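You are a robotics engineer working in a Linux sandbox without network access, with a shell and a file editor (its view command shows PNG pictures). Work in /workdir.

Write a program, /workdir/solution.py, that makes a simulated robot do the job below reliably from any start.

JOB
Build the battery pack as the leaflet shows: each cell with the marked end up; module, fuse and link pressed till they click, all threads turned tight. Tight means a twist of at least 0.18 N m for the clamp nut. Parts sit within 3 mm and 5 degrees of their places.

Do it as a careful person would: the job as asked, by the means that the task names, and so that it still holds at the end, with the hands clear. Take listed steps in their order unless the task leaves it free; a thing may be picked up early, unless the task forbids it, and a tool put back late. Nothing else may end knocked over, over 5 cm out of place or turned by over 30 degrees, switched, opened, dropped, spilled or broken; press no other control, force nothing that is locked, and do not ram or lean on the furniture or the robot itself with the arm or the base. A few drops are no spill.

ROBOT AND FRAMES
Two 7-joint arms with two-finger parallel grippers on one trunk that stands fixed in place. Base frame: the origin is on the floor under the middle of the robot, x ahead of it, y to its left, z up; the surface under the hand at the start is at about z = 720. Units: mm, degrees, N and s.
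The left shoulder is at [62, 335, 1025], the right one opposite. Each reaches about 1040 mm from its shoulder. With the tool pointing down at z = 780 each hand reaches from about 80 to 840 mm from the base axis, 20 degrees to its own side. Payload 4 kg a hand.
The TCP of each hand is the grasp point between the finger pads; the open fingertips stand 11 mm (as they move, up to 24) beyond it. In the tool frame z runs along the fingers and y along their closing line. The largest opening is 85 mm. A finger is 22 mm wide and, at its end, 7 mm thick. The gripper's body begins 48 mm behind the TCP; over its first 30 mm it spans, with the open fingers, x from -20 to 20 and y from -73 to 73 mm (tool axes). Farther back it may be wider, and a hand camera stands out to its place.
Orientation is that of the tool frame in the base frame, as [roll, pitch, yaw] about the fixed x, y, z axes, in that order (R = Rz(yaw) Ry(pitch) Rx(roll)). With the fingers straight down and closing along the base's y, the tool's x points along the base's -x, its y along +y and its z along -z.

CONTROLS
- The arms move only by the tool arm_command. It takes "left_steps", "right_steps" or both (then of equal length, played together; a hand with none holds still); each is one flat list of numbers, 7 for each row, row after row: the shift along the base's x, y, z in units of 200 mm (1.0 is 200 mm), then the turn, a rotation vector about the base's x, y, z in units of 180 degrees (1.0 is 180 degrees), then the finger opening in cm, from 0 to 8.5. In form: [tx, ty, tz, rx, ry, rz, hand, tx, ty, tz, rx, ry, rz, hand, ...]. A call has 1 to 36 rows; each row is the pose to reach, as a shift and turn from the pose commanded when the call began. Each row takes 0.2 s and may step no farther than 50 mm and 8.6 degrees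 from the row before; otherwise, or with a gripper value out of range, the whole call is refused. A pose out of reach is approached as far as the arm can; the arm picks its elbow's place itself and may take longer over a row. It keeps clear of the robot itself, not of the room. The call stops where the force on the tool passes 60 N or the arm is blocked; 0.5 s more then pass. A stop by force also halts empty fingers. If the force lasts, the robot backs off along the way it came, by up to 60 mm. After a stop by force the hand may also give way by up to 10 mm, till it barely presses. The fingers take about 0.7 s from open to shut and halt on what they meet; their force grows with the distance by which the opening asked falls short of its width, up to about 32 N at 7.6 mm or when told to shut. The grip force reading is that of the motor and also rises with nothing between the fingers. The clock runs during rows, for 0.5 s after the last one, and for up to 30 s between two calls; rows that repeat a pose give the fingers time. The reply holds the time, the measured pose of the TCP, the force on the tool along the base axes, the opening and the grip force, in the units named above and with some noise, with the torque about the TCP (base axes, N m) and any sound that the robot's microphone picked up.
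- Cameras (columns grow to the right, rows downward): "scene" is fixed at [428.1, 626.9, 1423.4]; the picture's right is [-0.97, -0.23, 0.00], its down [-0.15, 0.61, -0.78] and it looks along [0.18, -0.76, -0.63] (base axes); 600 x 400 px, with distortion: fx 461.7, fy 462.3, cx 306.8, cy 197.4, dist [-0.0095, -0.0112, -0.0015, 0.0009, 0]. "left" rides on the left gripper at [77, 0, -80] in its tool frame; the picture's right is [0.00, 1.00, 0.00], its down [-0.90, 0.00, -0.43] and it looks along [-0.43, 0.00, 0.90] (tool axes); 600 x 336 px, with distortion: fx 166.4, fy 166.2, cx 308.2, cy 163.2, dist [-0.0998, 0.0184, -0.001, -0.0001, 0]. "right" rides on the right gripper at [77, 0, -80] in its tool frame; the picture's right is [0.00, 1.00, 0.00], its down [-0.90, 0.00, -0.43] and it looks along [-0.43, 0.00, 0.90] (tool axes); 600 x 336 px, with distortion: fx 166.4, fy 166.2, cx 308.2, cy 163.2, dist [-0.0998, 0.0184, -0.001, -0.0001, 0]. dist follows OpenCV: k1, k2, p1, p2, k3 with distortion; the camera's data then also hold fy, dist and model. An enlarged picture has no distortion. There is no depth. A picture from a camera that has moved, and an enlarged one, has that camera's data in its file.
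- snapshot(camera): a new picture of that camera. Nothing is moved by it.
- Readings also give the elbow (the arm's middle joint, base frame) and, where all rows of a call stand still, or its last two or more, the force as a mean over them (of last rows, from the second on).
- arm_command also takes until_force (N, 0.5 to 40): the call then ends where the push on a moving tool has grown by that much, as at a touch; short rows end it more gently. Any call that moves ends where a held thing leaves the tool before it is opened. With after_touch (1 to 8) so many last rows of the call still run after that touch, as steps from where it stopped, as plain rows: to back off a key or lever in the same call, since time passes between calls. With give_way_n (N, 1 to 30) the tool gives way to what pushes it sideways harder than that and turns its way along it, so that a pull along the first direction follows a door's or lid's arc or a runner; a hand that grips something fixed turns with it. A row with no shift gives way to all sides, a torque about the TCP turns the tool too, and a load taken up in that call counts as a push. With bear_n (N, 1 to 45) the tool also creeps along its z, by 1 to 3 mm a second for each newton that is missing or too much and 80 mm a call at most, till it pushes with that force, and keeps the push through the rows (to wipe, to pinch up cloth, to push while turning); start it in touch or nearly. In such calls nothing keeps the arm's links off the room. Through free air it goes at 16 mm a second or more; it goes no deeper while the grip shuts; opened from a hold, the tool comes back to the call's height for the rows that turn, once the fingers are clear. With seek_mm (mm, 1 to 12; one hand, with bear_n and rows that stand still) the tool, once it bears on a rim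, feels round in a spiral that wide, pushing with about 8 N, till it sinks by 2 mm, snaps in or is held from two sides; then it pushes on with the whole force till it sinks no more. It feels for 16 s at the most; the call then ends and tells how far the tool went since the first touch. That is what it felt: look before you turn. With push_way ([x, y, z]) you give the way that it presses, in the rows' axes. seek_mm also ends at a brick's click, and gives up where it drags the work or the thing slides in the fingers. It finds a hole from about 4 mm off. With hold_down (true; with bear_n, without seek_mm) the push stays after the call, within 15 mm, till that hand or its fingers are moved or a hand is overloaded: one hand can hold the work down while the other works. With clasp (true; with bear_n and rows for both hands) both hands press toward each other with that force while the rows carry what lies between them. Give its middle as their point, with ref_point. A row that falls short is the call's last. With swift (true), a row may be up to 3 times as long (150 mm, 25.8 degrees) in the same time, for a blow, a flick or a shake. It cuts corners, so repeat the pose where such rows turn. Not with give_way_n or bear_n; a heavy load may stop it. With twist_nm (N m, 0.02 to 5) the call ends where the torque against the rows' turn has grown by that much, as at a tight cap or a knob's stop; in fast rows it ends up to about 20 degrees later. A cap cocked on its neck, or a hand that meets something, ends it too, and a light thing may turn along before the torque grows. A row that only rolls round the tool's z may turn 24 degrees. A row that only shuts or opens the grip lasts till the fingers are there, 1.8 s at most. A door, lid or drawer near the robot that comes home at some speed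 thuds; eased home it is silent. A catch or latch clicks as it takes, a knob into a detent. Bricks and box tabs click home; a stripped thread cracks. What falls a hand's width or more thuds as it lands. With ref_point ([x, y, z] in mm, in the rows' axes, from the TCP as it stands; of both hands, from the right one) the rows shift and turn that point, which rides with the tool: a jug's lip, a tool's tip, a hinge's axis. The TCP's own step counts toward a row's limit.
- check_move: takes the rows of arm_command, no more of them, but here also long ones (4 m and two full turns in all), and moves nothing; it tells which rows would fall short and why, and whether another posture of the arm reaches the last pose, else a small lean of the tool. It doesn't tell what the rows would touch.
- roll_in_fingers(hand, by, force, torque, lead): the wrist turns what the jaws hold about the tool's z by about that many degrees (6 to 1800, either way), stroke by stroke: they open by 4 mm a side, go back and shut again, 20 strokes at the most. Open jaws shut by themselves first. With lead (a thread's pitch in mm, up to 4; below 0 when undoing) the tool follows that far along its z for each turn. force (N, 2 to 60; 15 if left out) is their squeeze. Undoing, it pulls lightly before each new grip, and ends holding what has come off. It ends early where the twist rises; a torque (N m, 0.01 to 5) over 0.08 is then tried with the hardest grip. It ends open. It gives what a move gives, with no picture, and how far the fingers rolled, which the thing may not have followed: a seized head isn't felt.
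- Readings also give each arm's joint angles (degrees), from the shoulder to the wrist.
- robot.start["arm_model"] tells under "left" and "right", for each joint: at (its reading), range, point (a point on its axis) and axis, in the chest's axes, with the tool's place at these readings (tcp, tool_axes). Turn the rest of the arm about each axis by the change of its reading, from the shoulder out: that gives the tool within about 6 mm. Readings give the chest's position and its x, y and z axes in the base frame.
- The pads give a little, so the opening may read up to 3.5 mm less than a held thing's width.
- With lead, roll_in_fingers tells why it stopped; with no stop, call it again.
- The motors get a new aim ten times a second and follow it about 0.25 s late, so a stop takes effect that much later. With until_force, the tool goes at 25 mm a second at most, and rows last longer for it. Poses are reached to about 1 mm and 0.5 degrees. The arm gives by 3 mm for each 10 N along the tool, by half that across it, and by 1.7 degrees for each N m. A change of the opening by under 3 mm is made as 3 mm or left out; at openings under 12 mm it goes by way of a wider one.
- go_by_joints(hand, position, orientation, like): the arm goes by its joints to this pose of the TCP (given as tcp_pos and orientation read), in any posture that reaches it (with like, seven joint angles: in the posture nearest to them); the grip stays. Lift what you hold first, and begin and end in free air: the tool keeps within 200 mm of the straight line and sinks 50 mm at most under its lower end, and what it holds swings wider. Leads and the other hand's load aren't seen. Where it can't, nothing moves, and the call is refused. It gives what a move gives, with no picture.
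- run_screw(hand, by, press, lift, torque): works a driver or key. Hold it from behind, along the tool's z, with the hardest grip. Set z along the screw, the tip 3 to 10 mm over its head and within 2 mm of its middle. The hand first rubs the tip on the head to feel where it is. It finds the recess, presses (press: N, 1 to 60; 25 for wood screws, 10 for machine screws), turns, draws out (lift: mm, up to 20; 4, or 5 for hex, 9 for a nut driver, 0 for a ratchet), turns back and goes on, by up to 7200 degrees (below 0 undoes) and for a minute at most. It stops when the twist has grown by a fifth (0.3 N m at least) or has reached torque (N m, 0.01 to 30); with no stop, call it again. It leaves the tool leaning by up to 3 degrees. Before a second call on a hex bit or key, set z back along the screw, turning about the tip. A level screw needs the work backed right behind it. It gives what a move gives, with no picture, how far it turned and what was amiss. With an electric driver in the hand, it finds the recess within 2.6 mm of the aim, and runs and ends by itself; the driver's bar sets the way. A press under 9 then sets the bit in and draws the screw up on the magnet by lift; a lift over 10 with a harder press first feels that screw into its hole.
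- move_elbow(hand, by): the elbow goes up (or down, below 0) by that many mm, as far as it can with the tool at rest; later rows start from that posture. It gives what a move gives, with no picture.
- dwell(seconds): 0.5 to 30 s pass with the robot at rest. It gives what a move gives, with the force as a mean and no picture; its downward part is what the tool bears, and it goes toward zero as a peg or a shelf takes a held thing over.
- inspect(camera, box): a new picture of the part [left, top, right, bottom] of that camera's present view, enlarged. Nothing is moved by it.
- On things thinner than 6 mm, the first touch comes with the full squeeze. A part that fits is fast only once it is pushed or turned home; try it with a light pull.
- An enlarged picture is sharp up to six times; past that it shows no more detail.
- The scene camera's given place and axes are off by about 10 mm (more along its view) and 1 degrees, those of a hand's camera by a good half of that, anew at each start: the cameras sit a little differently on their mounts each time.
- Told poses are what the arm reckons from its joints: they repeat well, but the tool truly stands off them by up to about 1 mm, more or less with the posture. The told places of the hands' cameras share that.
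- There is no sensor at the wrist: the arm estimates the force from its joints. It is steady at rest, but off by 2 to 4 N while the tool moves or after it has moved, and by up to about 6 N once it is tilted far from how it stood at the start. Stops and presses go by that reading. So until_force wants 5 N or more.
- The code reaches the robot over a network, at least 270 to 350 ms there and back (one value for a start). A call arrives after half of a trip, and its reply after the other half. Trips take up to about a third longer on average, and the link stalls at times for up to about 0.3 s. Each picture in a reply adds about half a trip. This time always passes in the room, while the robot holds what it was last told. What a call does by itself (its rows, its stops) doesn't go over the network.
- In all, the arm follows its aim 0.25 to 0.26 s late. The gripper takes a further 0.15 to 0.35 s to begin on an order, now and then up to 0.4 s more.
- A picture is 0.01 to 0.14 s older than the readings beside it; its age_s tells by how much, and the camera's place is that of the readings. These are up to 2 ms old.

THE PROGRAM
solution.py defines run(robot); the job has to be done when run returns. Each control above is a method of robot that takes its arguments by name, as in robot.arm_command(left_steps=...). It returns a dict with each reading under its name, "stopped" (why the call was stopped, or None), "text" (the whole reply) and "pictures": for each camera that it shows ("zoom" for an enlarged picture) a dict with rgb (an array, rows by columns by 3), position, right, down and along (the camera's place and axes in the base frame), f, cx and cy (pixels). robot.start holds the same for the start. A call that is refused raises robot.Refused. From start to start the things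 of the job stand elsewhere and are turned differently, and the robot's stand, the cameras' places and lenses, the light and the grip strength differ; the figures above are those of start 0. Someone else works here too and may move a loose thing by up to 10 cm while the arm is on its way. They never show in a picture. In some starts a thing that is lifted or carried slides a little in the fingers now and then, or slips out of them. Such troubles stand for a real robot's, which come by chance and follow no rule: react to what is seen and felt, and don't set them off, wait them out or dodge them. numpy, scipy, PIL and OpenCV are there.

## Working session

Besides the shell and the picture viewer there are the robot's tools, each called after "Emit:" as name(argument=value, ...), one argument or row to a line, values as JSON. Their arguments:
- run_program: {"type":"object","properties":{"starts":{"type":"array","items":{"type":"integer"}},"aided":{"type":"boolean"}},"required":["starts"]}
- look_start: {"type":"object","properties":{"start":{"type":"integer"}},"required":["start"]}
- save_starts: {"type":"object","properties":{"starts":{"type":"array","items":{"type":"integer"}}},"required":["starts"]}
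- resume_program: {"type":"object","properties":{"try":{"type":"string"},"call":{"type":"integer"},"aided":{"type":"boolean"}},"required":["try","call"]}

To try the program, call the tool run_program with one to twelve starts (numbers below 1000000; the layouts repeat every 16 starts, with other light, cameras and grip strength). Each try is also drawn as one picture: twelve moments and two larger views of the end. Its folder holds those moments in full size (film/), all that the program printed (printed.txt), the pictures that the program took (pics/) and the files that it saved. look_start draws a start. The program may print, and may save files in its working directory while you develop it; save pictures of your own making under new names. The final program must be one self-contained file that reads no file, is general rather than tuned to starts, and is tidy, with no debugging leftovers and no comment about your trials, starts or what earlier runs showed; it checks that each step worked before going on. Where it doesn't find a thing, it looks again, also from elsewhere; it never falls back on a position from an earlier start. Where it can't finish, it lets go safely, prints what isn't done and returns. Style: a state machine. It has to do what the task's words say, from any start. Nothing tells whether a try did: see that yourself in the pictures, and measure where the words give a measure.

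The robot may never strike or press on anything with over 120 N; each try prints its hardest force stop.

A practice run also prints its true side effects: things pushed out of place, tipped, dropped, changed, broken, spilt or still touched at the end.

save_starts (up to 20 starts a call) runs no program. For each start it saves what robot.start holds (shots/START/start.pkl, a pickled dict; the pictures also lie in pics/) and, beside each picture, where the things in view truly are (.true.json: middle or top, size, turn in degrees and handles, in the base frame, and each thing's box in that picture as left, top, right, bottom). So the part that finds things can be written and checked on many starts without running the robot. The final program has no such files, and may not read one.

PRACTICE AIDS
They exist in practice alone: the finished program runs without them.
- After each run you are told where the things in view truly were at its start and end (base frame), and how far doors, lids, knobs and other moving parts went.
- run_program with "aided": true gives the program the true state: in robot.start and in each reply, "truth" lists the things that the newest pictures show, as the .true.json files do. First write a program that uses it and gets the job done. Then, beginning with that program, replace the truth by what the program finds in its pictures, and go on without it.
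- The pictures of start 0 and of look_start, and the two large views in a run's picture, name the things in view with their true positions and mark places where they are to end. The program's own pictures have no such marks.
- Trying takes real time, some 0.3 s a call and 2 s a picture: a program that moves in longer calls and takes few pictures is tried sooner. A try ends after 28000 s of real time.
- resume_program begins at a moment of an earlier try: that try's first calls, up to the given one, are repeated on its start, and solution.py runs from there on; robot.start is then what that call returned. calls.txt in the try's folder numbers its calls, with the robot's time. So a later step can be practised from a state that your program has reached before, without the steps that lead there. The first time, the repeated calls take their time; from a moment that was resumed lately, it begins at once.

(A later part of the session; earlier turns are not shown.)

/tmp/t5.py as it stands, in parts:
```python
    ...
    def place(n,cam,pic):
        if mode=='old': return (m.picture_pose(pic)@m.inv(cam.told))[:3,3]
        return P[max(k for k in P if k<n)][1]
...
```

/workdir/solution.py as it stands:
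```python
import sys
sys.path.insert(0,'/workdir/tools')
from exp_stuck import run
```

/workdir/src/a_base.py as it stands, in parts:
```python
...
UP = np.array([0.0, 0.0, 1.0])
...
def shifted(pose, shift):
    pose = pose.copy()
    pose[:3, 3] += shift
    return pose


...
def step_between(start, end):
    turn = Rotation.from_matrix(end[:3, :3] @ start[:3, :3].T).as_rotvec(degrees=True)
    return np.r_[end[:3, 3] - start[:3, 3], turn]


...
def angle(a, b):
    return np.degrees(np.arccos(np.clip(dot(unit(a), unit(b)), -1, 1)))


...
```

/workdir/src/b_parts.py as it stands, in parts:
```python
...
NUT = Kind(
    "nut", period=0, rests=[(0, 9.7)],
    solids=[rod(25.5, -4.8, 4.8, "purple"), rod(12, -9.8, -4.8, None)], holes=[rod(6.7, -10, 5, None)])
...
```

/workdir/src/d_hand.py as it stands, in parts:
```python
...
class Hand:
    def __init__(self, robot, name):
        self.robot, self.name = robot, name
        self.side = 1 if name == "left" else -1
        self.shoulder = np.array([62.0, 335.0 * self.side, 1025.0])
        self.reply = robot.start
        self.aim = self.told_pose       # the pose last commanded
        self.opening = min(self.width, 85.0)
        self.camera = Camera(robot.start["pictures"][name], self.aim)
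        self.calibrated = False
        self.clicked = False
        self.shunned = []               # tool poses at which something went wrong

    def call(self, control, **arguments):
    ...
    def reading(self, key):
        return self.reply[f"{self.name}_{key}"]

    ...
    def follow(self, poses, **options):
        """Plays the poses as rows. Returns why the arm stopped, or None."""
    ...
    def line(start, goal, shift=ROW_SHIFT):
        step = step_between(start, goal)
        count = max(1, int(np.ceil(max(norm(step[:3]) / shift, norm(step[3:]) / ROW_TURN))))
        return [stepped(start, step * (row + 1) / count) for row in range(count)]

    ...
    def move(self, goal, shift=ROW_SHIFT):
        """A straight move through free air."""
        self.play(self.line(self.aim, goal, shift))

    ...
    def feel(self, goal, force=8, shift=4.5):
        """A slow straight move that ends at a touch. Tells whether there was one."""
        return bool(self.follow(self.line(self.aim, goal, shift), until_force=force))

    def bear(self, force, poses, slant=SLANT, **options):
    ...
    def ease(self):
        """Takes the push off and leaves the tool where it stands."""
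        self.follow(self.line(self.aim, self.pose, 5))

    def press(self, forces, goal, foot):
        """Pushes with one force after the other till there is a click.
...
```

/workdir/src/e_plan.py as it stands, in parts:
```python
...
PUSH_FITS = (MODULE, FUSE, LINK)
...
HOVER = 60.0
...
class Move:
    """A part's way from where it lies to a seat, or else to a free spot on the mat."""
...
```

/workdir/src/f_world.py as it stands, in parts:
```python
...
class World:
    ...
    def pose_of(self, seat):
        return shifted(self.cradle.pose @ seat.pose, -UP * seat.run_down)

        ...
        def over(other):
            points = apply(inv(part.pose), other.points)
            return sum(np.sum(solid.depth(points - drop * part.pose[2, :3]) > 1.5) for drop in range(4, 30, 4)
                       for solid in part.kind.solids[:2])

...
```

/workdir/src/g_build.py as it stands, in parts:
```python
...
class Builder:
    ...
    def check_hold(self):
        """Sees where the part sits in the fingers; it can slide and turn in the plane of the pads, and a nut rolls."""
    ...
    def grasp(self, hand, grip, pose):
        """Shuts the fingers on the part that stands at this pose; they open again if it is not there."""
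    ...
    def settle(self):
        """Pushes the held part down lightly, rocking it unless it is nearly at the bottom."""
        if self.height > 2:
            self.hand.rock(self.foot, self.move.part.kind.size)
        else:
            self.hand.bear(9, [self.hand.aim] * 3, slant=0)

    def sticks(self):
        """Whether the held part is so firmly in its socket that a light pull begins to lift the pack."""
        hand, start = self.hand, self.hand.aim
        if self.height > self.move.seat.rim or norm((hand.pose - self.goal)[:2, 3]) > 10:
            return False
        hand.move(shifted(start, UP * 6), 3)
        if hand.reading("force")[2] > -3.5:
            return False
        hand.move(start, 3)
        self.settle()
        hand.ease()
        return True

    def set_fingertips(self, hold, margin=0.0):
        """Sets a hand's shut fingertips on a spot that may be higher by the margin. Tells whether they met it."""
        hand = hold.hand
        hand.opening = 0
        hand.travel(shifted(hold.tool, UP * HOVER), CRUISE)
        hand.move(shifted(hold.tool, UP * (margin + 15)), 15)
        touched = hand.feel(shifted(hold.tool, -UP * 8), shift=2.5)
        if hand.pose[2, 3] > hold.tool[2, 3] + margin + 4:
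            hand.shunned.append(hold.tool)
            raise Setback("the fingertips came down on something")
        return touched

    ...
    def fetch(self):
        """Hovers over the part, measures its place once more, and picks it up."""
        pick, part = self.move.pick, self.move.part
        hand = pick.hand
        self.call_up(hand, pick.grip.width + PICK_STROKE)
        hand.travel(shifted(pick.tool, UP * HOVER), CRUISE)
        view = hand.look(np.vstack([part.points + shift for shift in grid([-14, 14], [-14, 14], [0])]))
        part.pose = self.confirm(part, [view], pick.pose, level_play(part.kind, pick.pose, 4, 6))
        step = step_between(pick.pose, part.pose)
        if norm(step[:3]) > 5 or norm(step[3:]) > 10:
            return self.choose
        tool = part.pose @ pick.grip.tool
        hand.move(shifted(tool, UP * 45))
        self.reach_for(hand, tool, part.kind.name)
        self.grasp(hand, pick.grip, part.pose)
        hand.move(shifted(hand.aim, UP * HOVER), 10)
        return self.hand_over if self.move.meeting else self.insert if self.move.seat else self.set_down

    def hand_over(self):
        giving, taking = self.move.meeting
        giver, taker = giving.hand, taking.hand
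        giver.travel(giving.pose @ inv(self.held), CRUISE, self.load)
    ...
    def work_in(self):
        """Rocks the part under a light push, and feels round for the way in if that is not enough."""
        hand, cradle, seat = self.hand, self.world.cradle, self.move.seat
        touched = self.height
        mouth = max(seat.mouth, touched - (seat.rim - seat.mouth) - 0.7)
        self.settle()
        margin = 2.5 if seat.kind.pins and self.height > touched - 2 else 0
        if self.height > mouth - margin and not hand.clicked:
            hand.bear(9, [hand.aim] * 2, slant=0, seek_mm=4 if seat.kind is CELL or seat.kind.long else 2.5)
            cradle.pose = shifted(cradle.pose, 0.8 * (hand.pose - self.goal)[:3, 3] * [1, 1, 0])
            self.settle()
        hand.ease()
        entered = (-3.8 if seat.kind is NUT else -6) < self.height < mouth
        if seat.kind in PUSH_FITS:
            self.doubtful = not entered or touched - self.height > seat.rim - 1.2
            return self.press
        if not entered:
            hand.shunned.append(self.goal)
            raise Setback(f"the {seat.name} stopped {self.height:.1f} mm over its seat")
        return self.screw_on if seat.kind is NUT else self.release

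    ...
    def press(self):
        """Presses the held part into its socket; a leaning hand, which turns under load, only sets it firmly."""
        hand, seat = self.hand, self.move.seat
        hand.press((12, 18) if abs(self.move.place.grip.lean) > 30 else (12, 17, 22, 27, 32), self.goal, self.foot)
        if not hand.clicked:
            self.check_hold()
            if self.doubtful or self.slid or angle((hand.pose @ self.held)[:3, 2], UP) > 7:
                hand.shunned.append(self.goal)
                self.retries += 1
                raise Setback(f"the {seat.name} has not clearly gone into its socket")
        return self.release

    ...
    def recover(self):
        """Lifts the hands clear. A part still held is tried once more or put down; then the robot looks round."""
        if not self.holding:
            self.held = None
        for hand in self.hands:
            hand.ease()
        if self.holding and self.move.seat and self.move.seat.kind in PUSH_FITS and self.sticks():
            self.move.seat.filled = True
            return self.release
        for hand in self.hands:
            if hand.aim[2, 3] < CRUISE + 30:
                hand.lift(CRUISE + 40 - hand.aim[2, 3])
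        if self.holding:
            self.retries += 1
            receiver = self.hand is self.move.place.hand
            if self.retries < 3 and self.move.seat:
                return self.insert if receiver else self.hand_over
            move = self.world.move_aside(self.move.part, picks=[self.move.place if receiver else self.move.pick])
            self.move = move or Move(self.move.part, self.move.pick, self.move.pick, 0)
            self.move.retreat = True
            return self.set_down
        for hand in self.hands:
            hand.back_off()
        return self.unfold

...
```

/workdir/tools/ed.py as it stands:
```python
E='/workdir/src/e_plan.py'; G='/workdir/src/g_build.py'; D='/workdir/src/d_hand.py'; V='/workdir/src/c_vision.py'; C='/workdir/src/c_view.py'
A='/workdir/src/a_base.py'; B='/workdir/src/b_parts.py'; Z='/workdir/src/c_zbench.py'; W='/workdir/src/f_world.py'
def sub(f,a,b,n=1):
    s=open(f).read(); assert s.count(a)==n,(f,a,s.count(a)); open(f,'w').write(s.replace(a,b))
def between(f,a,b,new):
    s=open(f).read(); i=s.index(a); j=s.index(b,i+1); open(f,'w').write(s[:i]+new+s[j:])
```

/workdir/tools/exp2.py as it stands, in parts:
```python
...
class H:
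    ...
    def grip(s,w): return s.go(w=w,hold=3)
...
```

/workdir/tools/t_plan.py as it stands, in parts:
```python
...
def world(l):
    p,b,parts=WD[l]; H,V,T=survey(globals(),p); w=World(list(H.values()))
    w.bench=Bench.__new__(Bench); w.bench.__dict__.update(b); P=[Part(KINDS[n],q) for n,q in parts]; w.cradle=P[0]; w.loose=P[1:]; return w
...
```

```bash
cd /workdir && PYTHONPATH=tools python3 - <<'P'
from ed import *
sub(D,'''        self.clicked = False
        self.shunned = []''','''        self.clicked = False
        self.unloaded = 0.0             # the upward force that it read in free air before it last felt its way
        self.shunned = []''')
sub(D,'''        """A slow straight move that ends at a touch. Tells whether there was one."""
''','''        """A slow straight move that ends at a touch. Tells whether there was one."""
        self.unloaded = self.reading("force")[2]
''')
between(G,'    def sticks(self):','    def set_fingertips','''    def sticks(self):
        """Whether the held part is so firmly in its socket that a light pull begins to lift the pack."""
        hand, seat, start = self.hand, self.move.seat, self.hand.aim
        if not seat or seat.kind not in PUSH_FITS:
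            return False
        offset = (hand.pose @ self.held - self.world.pose_of(seat))[:3, 3]
        if offset[2] > seat.rim or norm(offset[:2]) > 10:
            return False
        hand.follow(hand.line(start, shifted(start, UP * 10), 3))
        if hand.reading("force")[2] > hand.unloaded - 4.5:
            return False
        hand.follow(hand.line(hand.aim, start, 3))
        self.settle()
        hand.ease()
        return True

''')
sub(G,'''        self.grasp(hand, pick.grip, part.pose)
        hand.move(shifted(hand.aim, UP * HOVER), 10)
''','''        self.grasp(hand, pick.grip, part.pose)
        hand.clicked = False
        if self.sticks():
            self.setbacks += 1
            return self.work_in if self.move.seat else self.release
        hand.move(shifted(hand.aim, UP * HOVER), 10)
''')
sub(G,'''        if self.holding and self.move.seat and self.move.seat.kind in PUSH_FITS and self.sticks():
''','''        if self.holding and self.sticks() and self.height < self.move.seat.mouth:
''')
sub(G,'''        touched = self.height
''','''        touched, aimed = self.height, self.goal
''')
sub(G,'''        entered = (-3.8 if seat.kind is NUT else -6) < self.height < mouth
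''','''        strayed = seat.kind in (NUT, *PUSH_FITS) and norm((hand.pose - aimed)[:2, 3]) > 4.5
        entered = (-3.8 if seat.kind is NUT else -6) < self.height < mouth and not strayed
''')
sub(G,'''        hand.press((12, 18) if abs(self.move.place.grip.lean) > 30 else (12, 17, 22, 27, 32), self.goal, self.foot)
        if not hand.clicked:
            self.check_hold()
            if self.doubtful or self.slid or angle((hand.pose @ self.held)[:3, 2], UP) > 7:
''','''        leaning = abs(self.move.place.grip.lean) > 30
        hand.press((12, 18) if leaning else (12, 17, 22, 27, 32), self.goal, self.foot)
        if not hand.clicked:
            self.check_hold()
            jammed = not leaning and self.height > 2 and self.setbacks < 4
            if self.doubtful or self.slid or jammed or angle((hand.pose @ self.held)[:3, 2], UP) > 7:
''')
P
cat src/f_world.py | sed -n 1,204p | cut -c1-130 | grep -n "def next_move" -A48; grep -n "def pose_of" -A4 src/f_world.py
```

```text
108:    def next_move(self, seat):
109-        """The move that fills the seat or, if there is none, one that leads to it."""
110-        goal, kind = self.pose_of(seat), seat.kind
111-        parts = [part for part in self.lying_on(Part(kind, goal)) or self.loose if part.kind is kind]
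112-        places = Planner(self.hands, kind, self.obstacles(*parts[:len(parts) == 1])).places(goal, seat.side)
113-        if not parts or not places:
114-            return self.clearing_move(Part(kind, goal))
115-        free = [part for part in parts if not self.lying_on(part)]
116-        planners = {part: Planner(self.hands, kind, self.obstacles(part)) for part in free}
117-        picks = {part: planners[part].holds(part.pose, PICK_STROKE) for part in free}
118-        free = sorted((part for part in free if picks[part]), key=lambda part: picks[part][0].cost)
119-        move = cheapest(Planner.direct(part, picks[part], places) for part in free)
120-        if kind is CELL and not move and all(part.pose[:3, 2] @ goal[:3, 2] < 0.5 for part in free):
121-            move = cheapest(planners[part].handed_over(part, picks[part], places) for part in free)
122-        if move:
123-            move.seat, move.within = seat, inv(self.cradle.pose) @ move.place.pose
124-        if not move or move.cost > 6 and not move.meeting:
125-            for part in [part for part in free if part.pose[:3, 2] @ goal[:3, 2] > -0.5][:1]:
126-                stages = planners[part].free_poses(self.bench, *kind.stages(goal)[0])
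127-                move = cheapest([move, planners[part].staged(part, picks[part], stages, places)])
128-        moves = itertools.chain((self.move_aside(part, part.points) for part in free),
129-                                map(self.clearing_move, parts), map(self.drag_move, parts))
130-        return move or next(filter(None, moves), None)
131-
132-    def post_strain(self, cradle):
133-        """How hard it is for upright hands to reach both posts of a cradle at this pose."""
134-        return max(hand.strain(cradle @ shifted(self.nut_of(hand).pose, UP * 14) @ NUT.spins @ GRIPS[NUT][0].tool).min()
135-                   for hand in self.hands)
136-
137-    def posts_too_far(self):
138-        return self.post_strain(self.cradle.pose) > 1
139-
140-    def cradle_move(self):
141-        """A move that brings both posts under an upright hand, or clears its way; None if they are."""
142-        def gap(points, pose):
143-            return box_distance(np.array([[(-43, -120, -PLATE), (47, 120, 200)]]), apply(inv(pose), points))
144-
145-        if not self.posts_too_far():
146-            return None
147-        now, strain = self.cradle.pose, self.post_strain
148-        options, least = [], min(8, gap(self.bench.wood, now) - 0.5)
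149-        for shift in grid(spaced(-110, 0, 10), spaced(-60, 60, 10), [0]):
150-            way = [shifted(now, shift * share) for share in (0.3, 0.6, 1)]
151-            if strain(way[-1]) < strain(now) - 0.3 and min(gap(self.bench.wood, pose) for pose in way) > least:
152-                blockers = [part for part in self.loose if min(gap(part.points, pose) for pose in way) < 8
153-                            or gap(part.points, way[-1]) < min(32, gap(part.points, now))]
154-                options.append((2 * strain(way[-1]) + norm(shift) / 50 + 0.7 * len(blockers), way, blockers))
155-        fixed = set()
156-        for _, way, blockers in sorted(options, key=lambda option: option[0]):
14:    def pose_of(self, seat):
15-        return shifted(self.cradle.pose @ seat.pose, -UP * seat.run_down)
16-
17-    def nut_of(self, hand):
18-        return next(seat for seat in self.seats if seat.side == hand.side)
```

```bash
cd /workdir && PYTHONPATH=tools python3 - <<'P'
from ed import *
between(G,'    def sticks(self):','    def set_fingertips','''    def sticks(self):
        """Whether the held part is so firmly in its socket that a light pull begins to lift the pack, twice over."""
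        hand, seat, start = self.hand, self.seat, self.hand.aim
        offset = (hand.pose @ self.held - self.world.pose_of(seat))[:3, 3]
        if seat.kind not in PUSH_FITS or seat.kind is not self.move.part.kind or norm(offset) > seat.rim + 3:
            return False
        for _ in range(2):
            hand.follow(hand.line(hand.aim, shifted(start, UP * 10), 3))
            if hand.reading("force")[2] > hand.unloaded - 4.5:
                return False
            hand.follow(hand.line(hand.aim, start, 3))
        return True

''')
sub(G,'''        hand.clicked = False
        if self.sticks():
            self.setbacks += 1
            return self.work_in if self.move.seat else self.release
''','''        if self.sticks():
            near = inv(self.world.cradle.pose) @ part.pose
            within = min(self.seat.pose @ part.kind.spins, key=lambda pose: norm(step_between(pose, near)))
            self.move, hand.clicked = Move(part, pick, pick, 0, self.seat, within), False
            self.setbacks += 1
            return self.work_in
''')
sub(G,'''        if self.holding and self.sticks() and self.height < self.move.seat.mouth:
''','''        if self.holding and self.move.seat and self.sticks():
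            self.settle()
            self.hand.ease()
''')
P
grep -n "def spin_for" -A16 src/f_world.py; tools/build.sh solution.py && cp solution.py bak/solution_18b.py && rm -rf bak/src_ctx18 && cp -r src bak/src_ctx18; grep -n "self.seat = \|self.seat, " src/g_build.py
```

```text
92:    def spin_for(self, move, held):
93-        """The pose in its seat to which the part is brought most easily as it sits in the fingers, or None."""
94-        hold = replace(move.place, grip=replace(move.place.grip, tool=inv(held)))
95-        planner = Planner(self.hands, move.part.kind, self.obstacles(move.part))
96-        holds = planner.places(self.cradle.pose @ move.within, hold.hand.side, [hold])
97-        return inv(self.cradle.pose) @ holds[0].pose if holds else None
98-
99-    def move_aside(self, part, keep_free=NO_POINTS, picks=None):
100-        """A move that takes a part to a free spot, clear of the given points; or None."""
101-        planner = Planner(self.hands, part.kind, self.obstacles(part))
102-        picks = picks or planner.holds(part.pose, PICK_STROKE)
103-        spots = Planner(self.hands, part.kind, np.vstack([planner.obstacles, keep_free]))
104-        stages = (spots.free_poses(self.bench, *rest) for rest in part.kind.stages(part.pose))
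105-        moves = (planner.staged(part, picks, poses) for poses in stages)
106-        return next(filter(None, moves), None)
107-
108-    def next_move(self, seat):
undefined set()
unused []
self attrs unknown {'__dict__'}
2383 lines; over 120: 0
26:        self.seat = self.subject = None               # the seat being worked on, and the part to be examined next
215:        hand, seat, start = self.hand, self.seat, self.hand.aim
297:            self.seat = self.suspect
301:        self.seat = seat
348:            self.move, hand.clicked = Move(part, pick, pick, 0, self.seat, within), False
567:        seat, self.suspect = self.seat, None
```

```bash
cd /workdir; wc -l solution.py; cmp solution.py bak/solution_18b.py && echo same; ls runs 2>/dev/null | tail -5; ls
```

```text
2382 solution.py
same
056_start809
056_start810
056_start811
058_start772
059_start802
bak
pics
runs
shots
solution.py
src
start0
tools
v
```

Emit:
run_program(
  starts=[812,813,814,815,816,817],
  aided=false,
)

```text
start 812: the program ran to its end; ended at 1779 s after 699 calls; force stops 0; side effects: none; picture: runs/060_start812/film.png
truly, at the start (base frame, mm): pack cradle middle [726.0, -61.0, 765.0], turned -89.0 degrees; pack cell middle [552.0, 284.0, 752.0], turned 100.0 degrees; pack cell middle [593.0, 262.0, 752.0], turned -165.0 degrees; pack cell middle [596.0, 221.0, 752.0], turned 178.0 degrees; pack cell middle [715.0, 223.0, 758.0], turned -90.0 degrees; pack cell middle [620.0, 156.0, 752.0], turned 27.0 degrees; pack cell middle [715.0, 177.0, 758.0], turned -90.0 degrees; pack cell middle [591.0, 107.0, 752.0], turned 10.0 degrees; pack cell middle [773.0, 91.0, 752.0], turned -121.0 degrees; cell clamp middle [642.0, -78.0, 726.0], turned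 -92.0 degrees; contact strip middle [574.0, -57.0, 738.0], turned -100.0 degrees; clamp nut middle [595.0, -362.0, 727.0], turned 153.0 degrees; clamp nut middle [586.0, -298.0, 727.0], turned 37.0 degrees; guard module middle [669.0, -312.0, 729.0], turned 9.0 degrees; pack fuse middle [748.0, -462.0, 724.0], turned -29.0 degrees; arming link middle [717.0, -401.0, 726.0], turned 136.0 degrees
truly, at the end (base frame, mm): pack cradle middle [663.0, -43.0, 765.0], turned -90.0 degrees; pack cell middle [684.0, -103.0, 764.0], turned 160.0 degrees; pack cell middle [683.0, -7.0, 764.0], turned -75.0 degrees; pack cell middle [684.0, -79.0, 764.0], turned 152.0 degrees; pack cell middle [683.0, 17.0, 764.0], turned -120.0 degrees; pack cell middle [683.0, -55.0, 764.0], turned -32.0 degrees; pack cell middle [683.0, -31.0, 764.0], turned -120.0 degrees; pack cell middle [683.0, 41.0, 764.0], turned 86.0 degrees; pack cell middle [684.0, -127.0, 764.0], turned 166.0 degrees; cell clamp middle [683.0, -43.0, 793.0], turned -90.0 degrees; contact strip middle [684.0, -43.0, 805.0], turned -90.0 degrees; clamp nut middle [682.0, 64.0, 810.0], turned 178.0 degrees; clamp nut middle [684.0, -150.0, 810.0], turned 154.0 degrees; guard module middle [636.0, 16.0, 742.0], turned -90.0 degrees; pack fuse middle [636.0, -55.0, 749.0], turned 90.0 degrees; arming link middle [637.0, -119.0, 750.0], turned 90.0 degrees
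The battery pack is built.

start 813: the program ran to its end; ended at 1669 s after 633 calls; force stops 0; side effects: none; picture: runs/060_start813/film.png
truly, at the start (base frame, mm): pack cradle middle [742.0, 93.0, 765.0], turned -90.0 degrees; pack cell middle [659.0, 439.0, 758.0], turned -89.0 degrees; pack cell middle [782.0, 401.0, 752.0], turned 174.0 degrees; pack cell middle [660.0, 393.0, 758.0], turned -89.0 degrees; pack cell middle [710.0, 394.0, 758.0], turned -89.0 degrees; pack cell middle [661.0, 347.0, 758.0], turned -89.0 degrees; pack cell middle [711.0, 348.0, 758.0], turned -89.0 degrees; pack cell middle [667.0, 239.0, 752.0], turned 62.0 degrees; pack cell middle [777.0, 315.0, 752.0], turned 16.0 degrees; cell clamp middle [612.0, 101.0, 726.0], turned -95.0 degrees; contact strip middle [573.0, 352.0, 728.0], turned 72.0 degrees; clamp nut middle [565.0, -216.0, 727.0], turned -169.0 degrees; clamp nut middle [625.0, -108.0, 727.0], turned 26.0 degrees; guard module middle [567.0, 24.0, 729.0], turned 32.0 degrees; pack fuse middle [757.0, -320.0, 724.0], turned -57.0 degrees; arming link middle [639.0, -202.0, 726.0], turned -153.0 degrees
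truly, at the end (base frame, mm): pack cradle middle [649.0, 63.0, 765.0], turned -91.0 degrees; pack cell middle [669.0, 51.0, 764.0], turned -164.0 degrees; pack cell middle [668.0, -21.0, 764.0], turned -10.0 degrees; pack cell middle [670.0, 99.0, 764.0], turned -60.0 degrees; pack cell middle [670.0, 123.0, 764.0], turned 150.0 degrees; pack cell middle [671.0, 147.0, 764.0], turned -120.0 degrees; pack cell middle [669.0, 75.0, 764.0], turned 121.0 degrees; pack cell middle [668.0, 3.0, 764.0], turned 92.0 degrees; pack cell middle [668.0, 27.0, 764.0], turned -151.0 degrees; cell clamp middle [669.0, 63.0, 793.0], turned -91.0 degrees; contact strip middle [669.0, 63.0, 805.0], turned -91.0 degrees; clamp nut middle [668.0, -44.0, 810.0], turned 12.0 degrees; clamp nut middle [671.0, 170.0, 810.0], turned 168.0 degrees; guard module middle [623.0, 124.0, 742.0], turned -91.0 degrees; pack fuse middle [622.0, 52.0, 749.0], turned 89.0 degrees; arming link middle [621.0, -11.0, 750.0], turned 88.0 degrees
The battery pack is built.

start 814: the program ran to its end; ended at 1610 s after 623 calls; force stops 0; side effects: none; picture: runs/060_start814/film.png
truly, at the start (base frame, mm): pack cradle middle [690.0, 0.0, 765.0], turned -90.0 degrees; pack cell middle [489.0, 292.0, 752.0], turned 118.0 degrees; pack cell middle [713.0, 323.0, 752.0], turned -15.0 degrees; pack cell middle [497.0, 250.0, 752.0], turned -68.0 degrees; pack cell middle [665.0, 273.0, 758.0], turned -90.0 degrees; pack cell middle [510.0, 202.0, 752.0], turned -23.0 degrees; pack cell middle [665.0, 227.0, 758.0], turned -90.0 degrees; pack cell middle [527.0, 155.0, 752.0], turned -132.0 degrees; pack cell middle [717.0, 183.0, 752.0], turned 36.0 degrees; cell clamp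 middle [597.0, 19.0, 726.0], turned -94.0 degrees; contact strip middle [504.0, -16.0, 738.0], turned -89.0 degrees; clamp nut middle [738.0, -162.0, 727.0], turned 2.0 degrees; clamp nut middle [700.0, -406.0, 727.0], turned 102.0 degrees; guard module middle [601.0, -265.0, 729.0], turned -34.0 degrees; pack fuse middle [723.0, -259.0, 724.0], turned -101.0 degrees; arming link middle [518.0, -172.0, 726.0], turned -44.0 degrees
truly, at the end (base frame, mm): pack cradle middle [688.0, 0.0, 765.0], turned -91.0 degrees; pack cell middle [708.0, -60.0, 764.0], turned -150.0 degrees; pack cell middle [708.0, -36.0, 764.0], turned 92.0 degrees; pack cell middle [708.0, -12.0, 764.0], turned 26.0 degrees; pack cell middle [709.0, 60.0, 764.0], turned 140.0 degrees; pack cell middle [709.0, 36.0, 764.0], turned 86.0 degrees; pack cell middle [709.0, 12.0, 764.0], turned -111.0 degrees; pack cell middle [709.0, 84.0, 764.0], turned -144.0 degrees; pack cell middle [707.0, -84.0, 764.0], turned -20.0 degrees; cell clamp middle [708.0, 0.0, 793.0], turned -91.0 degrees; contact strip middle [708.0, -1.0, 805.0], turned -91.0 degrees; clamp nut middle [709.0, 107.0, 810.0], turned 71.0 degrees; clamp nut middle [707.0, -107.0, 810.0], turned 147.0 degrees; guard module middle [662.0, 60.0, 742.0], turned -90.0 degrees; pack fuse middle [661.0, -12.0, 749.0], turned 89.0 degrees; arming link middle [660.0, -75.0, 750.0], turned 89.0 degrees
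The battery pack is built.

start 815: the program ran to its end; ended at 1790 s after 707 calls; force stops 0; side effects: none; picture: runs/060_start815/film.png
truly, at the start (base frame, mm): pack cradle middle [744.0, -9.0, 765.0], turned -90.0 degrees; pack cell middle [542.0, 183.0, 752.0], turned -97.0 degrees; pack cell middle [775.0, 256.0, 752.0], turned 140.0 degrees; pack cell middle [659.0, 295.0, 758.0], turned -94.0 degrees; pack cell middle [709.0, 292.0, 758.0], turned -94.0 degrees; pack cell middle [538.0, 272.0, 752.0], turned -139.0 degrees; pack cell middle [706.0, 246.0, 758.0], turned -94.0 degrees; pack cell middle [596.0, 239.0, 752.0], turned -137.0 degrees; pack cell middle [697.0, 149.0, 752.0], turned 131.0 degrees; cell clamp middle [635.0, 0.0, 726.0], turned -90.0 degrees; contact strip middle [603.0, -75.0, 736.0], turned 112.0 degrees; clamp nut middle [604.0, -253.0, 727.0], turned -99.0 degrees; clamp nut middle [518.0, -108.0, 727.0], turned 8.0 degrees; guard module middle [680.0, -365.0, 729.0], turned 68.0 degrees; pack fuse middle [741.0, -380.0, 724.0], turned -163.0 degrees; arming link middle [622.0, -341.0, 726.0], turned -28.0 degrees
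truly, at the end (base frame, mm): pack cradle middle [683.0, 0.0, 765.0], turned -91.0 degrees; pack cell middle [702.0, -60.0, 764.0], turned -174.0 degrees; pack cell middle [701.0, -85.0, 764.0], turned -38.0 degrees; pack cell middle [704.0, 35.0, 764.0], turned -35.0 degrees; pack cell middle [703.0, 11.0, 764.0], turned 129.0 degrees; pack cell middle [702.0, -36.0, 764.0], turned 18.0 degrees; pack cell middle [705.0, 59.0, 764.0], turned -125.0 degrees; pack cell middle [703.0, -13.0, 764.0], turned 162.0 degrees; pack cell middle [705.0, 83.0, 764.0], turned -170.0 degrees; cell clamp middle [703.0, -1.0, 793.0], turned -92.0 degrees; contact strip middle [703.0, -1.0, 805.0], turned 88.0 degrees; clamp nut middle [700.0, -108.0, 810.0], turned -159.0 degrees; clamp nut middle [706.0, 106.0, 810.0], turned 146.0 degrees; guard module middle [657.0, 60.0, 742.0], turned -92.0 degrees; pack fuse middle [656.0, -12.0, 750.0], turned 89.0 degrees; arming link middle [654.0, -74.0, 750.0], turned 89.0 degrees
Setback in fetch: the fingers shut to 0 mm, not to 15 mm
The battery pack is built.

start 816: the program ran to its end; ended at 1860 s after 740 calls; force stops 0; side effects: none; picture: runs/060_start816/film.png
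truly, at the start (base frame, mm): pack cradle middle [727.0, -100.0, 765.0], turned -95.0 degrees; pack cell middle [618.0, 236.0, 752.0], turned 120.0 degrees; pack cell middle [771.0, 178.0, 752.0], turned -130.0 degrees; pack cell middle [546.0, 215.0, 752.0], turned -146.0 degrees; pack cell middle [715.0, 173.0, 758.0], turned -90.0 degrees; pack cell middle [613.0, 99.0, 752.0], turned 98.0 degrees; pack cell middle [715.0, 127.0, 758.0], turned -90.0 degrees; pack cell middle [588.0, 152.0, 752.0], turned -79.0 degrees; pack cell middle [772.0, 80.0, 752.0], turned 18.0 degrees; cell clamp middle [635.0, -100.0, 726.0], turned -90.0 degrees; contact strip middle [593.0, -80.0, 733.0], turned 90.0 degrees; clamp nut middle [545.0, -262.0, 727.0], turned -126.0 degrees; clamp nut middle [649.0, -423.0, 727.0], turned -107.0 degrees; guard module middle [774.0, -475.0, 729.0], turned 175.0 degrees; pack fuse middle [648.0, -316.0, 724.0], turned 73.0 degrees; arming link middle [578.0, -448.0, 726.0], turned 50.0 degrees
truly, at the end (base frame, mm): pack cradle middle [647.0, -70.0, 765.0], turned -96.0 degrees; pack cell middle [664.0, -108.0, 764.0], turned -142.0 degrees; pack cell middle [659.0, -156.0, 764.0], turned 140.0 degrees; pack cell middle [666.0, -85.0, 764.0], turned 130.0 degrees; pack cell middle [669.0, -61.0, 764.0], turned -66.0 degrees; pack cell middle [676.0, 11.0, 764.0], turned 167.0 degrees; pack cell middle [673.0, -13.0, 764.0], turned -66.0 degrees; pack cell middle [671.0, -37.0, 764.0], turned 5.0 degrees; pack cell middle [661.0, -132.0, 764.0], turned -76.0 degrees; cell clamp middle [667.0, -72.0, 793.0], turned -96.0 degrees; contact strip middle [667.0, -73.0, 805.0], turned 84.0 degrees; clamp nut middle [678.0, 34.0,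 810.0], turned 127.0 degrees; clamp nut middle [656.0, -179.0, 810.0], turned -150.0 degrees; guard module middle [627.0, -8.0, 742.0], turned -96.0 degrees; pack fuse middle [619.0, -80.0, 749.0], turned 84.0 degrees; arming link middle [613.0, -142.0, 750.0], turned 84.0 degrees
Setback in fetch: the fingers shut to 0 mm, not to 24 mm
The battery pack is built.

start 817: the program ran to its end; ended at 1658 s after 634 calls; force stops 0; side effects: none; picture: runs/060_start817/film.png
truly, at the start (base frame, mm): pack cradle middle [697.0, -71.0, 765.0], turned -88.0 degrees; pack cell middle [526.0, 252.0, 752.0], turned 63.0 degrees; pack cell middle [718.0, 264.0, 752.0], turned 41.0 degrees; pack cell middle [494.0, 183.0, 752.0], turned 112.0 degrees; pack cell middle [665.0, 223.0, 758.0], turned -90.0 degrees; pack cell middle [538.0, 160.0, 752.0], turned 21.0 degrees; pack cell middle [665.0, 177.0, 758.0], turned -90.0 degrees; pack cell middle [542.0, -205.0, 752.0], turned -18.0 degrees; pack cell middle [715.0, 159.0, 752.0], turned 10.0 degrees; cell clamp middle [585.0, -50.0, 726.0], turned -90.0 degrees; contact strip middle [542.0, 14.0, 738.0], turned 105.0 degrees; clamp nut middle [722.0, -289.0, 727.0], turned 66.0 degrees; clamp nut middle [496.0, -229.0, 727.0], turned -17.0 degrees; guard module middle [587.0, -384.0, 729.0], turned 176.0 degrees; pack fuse middle [598.0, -205.0, 724.0], turned -23.0 degrees; arming link middle [491.0, -164.0, 726.0], turned 31.0 degrees
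truly, at the end (base frame, mm): pack cradle middle [667.0, -45.0, 765.0], turned -89.0 degrees; pack cell middle [686.0, -9.0, 764.0], turned 155.0 degrees; pack cell middle [688.0, -81.0, 764.0], turned 65.0 degrees; pack cell middle [687.0, -57.0, 764.0], turned -172.0 degrees; pack cell middle [686.0, 15.0, 764.0], turned -119.0 degrees; pack cell middle [688.0, -105.0, 764.0], turned 38.0 degrees; pack cell middle [687.0, -33.0, 764.0], turned 136.0 degrees; pack cell middle [685.0, 39.0, 764.0], turned -77.0 degrees; pack cell middle [688.0, -129.0, 764.0], turned 172.0 degrees; cell clamp middle [687.0, -45.0, 793.0], turned -89.0 degrees; contact strip middle [686.0, -45.0, 805.0], turned 91.0 degrees; clamp nut middle [685.0, 63.0, 810.0], turned -22.0 degrees; clamp nut middle [689.0, -151.0, 810.0], turned 179.0 degrees; guard module middle [639.0, 14.0, 742.0], turned -89.0 degrees; pack fuse middle [640.0, -57.0, 749.0], turned 91.0 degrees; arming link middle [641.0, -120.0, 750.0], turned 91.0 degrees
The battery pack is built.
```

```bash
cd /workdir; cp solution.py bak/solution_060.py; ls runs/060_start815 runs/060_start815/film | head -40; cat runs/060_start815/printed.txt
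```

```text
runs/060_start815:
calls.txt
film
film.png
pics
printed.txt
solution.py

runs/060_start815/film:
00_0s.png
01_45s.png
02_82s.png
03_160s.png
04_253s.png
05_406s.png
06_568s.png
07_785s.png
08_972s.png
09_1274s.png
10_1518s.png
11_1790s.png
Setback in fetch: the fingers shut to 0 mm, not to 15 mm
The battery pack is built.
```

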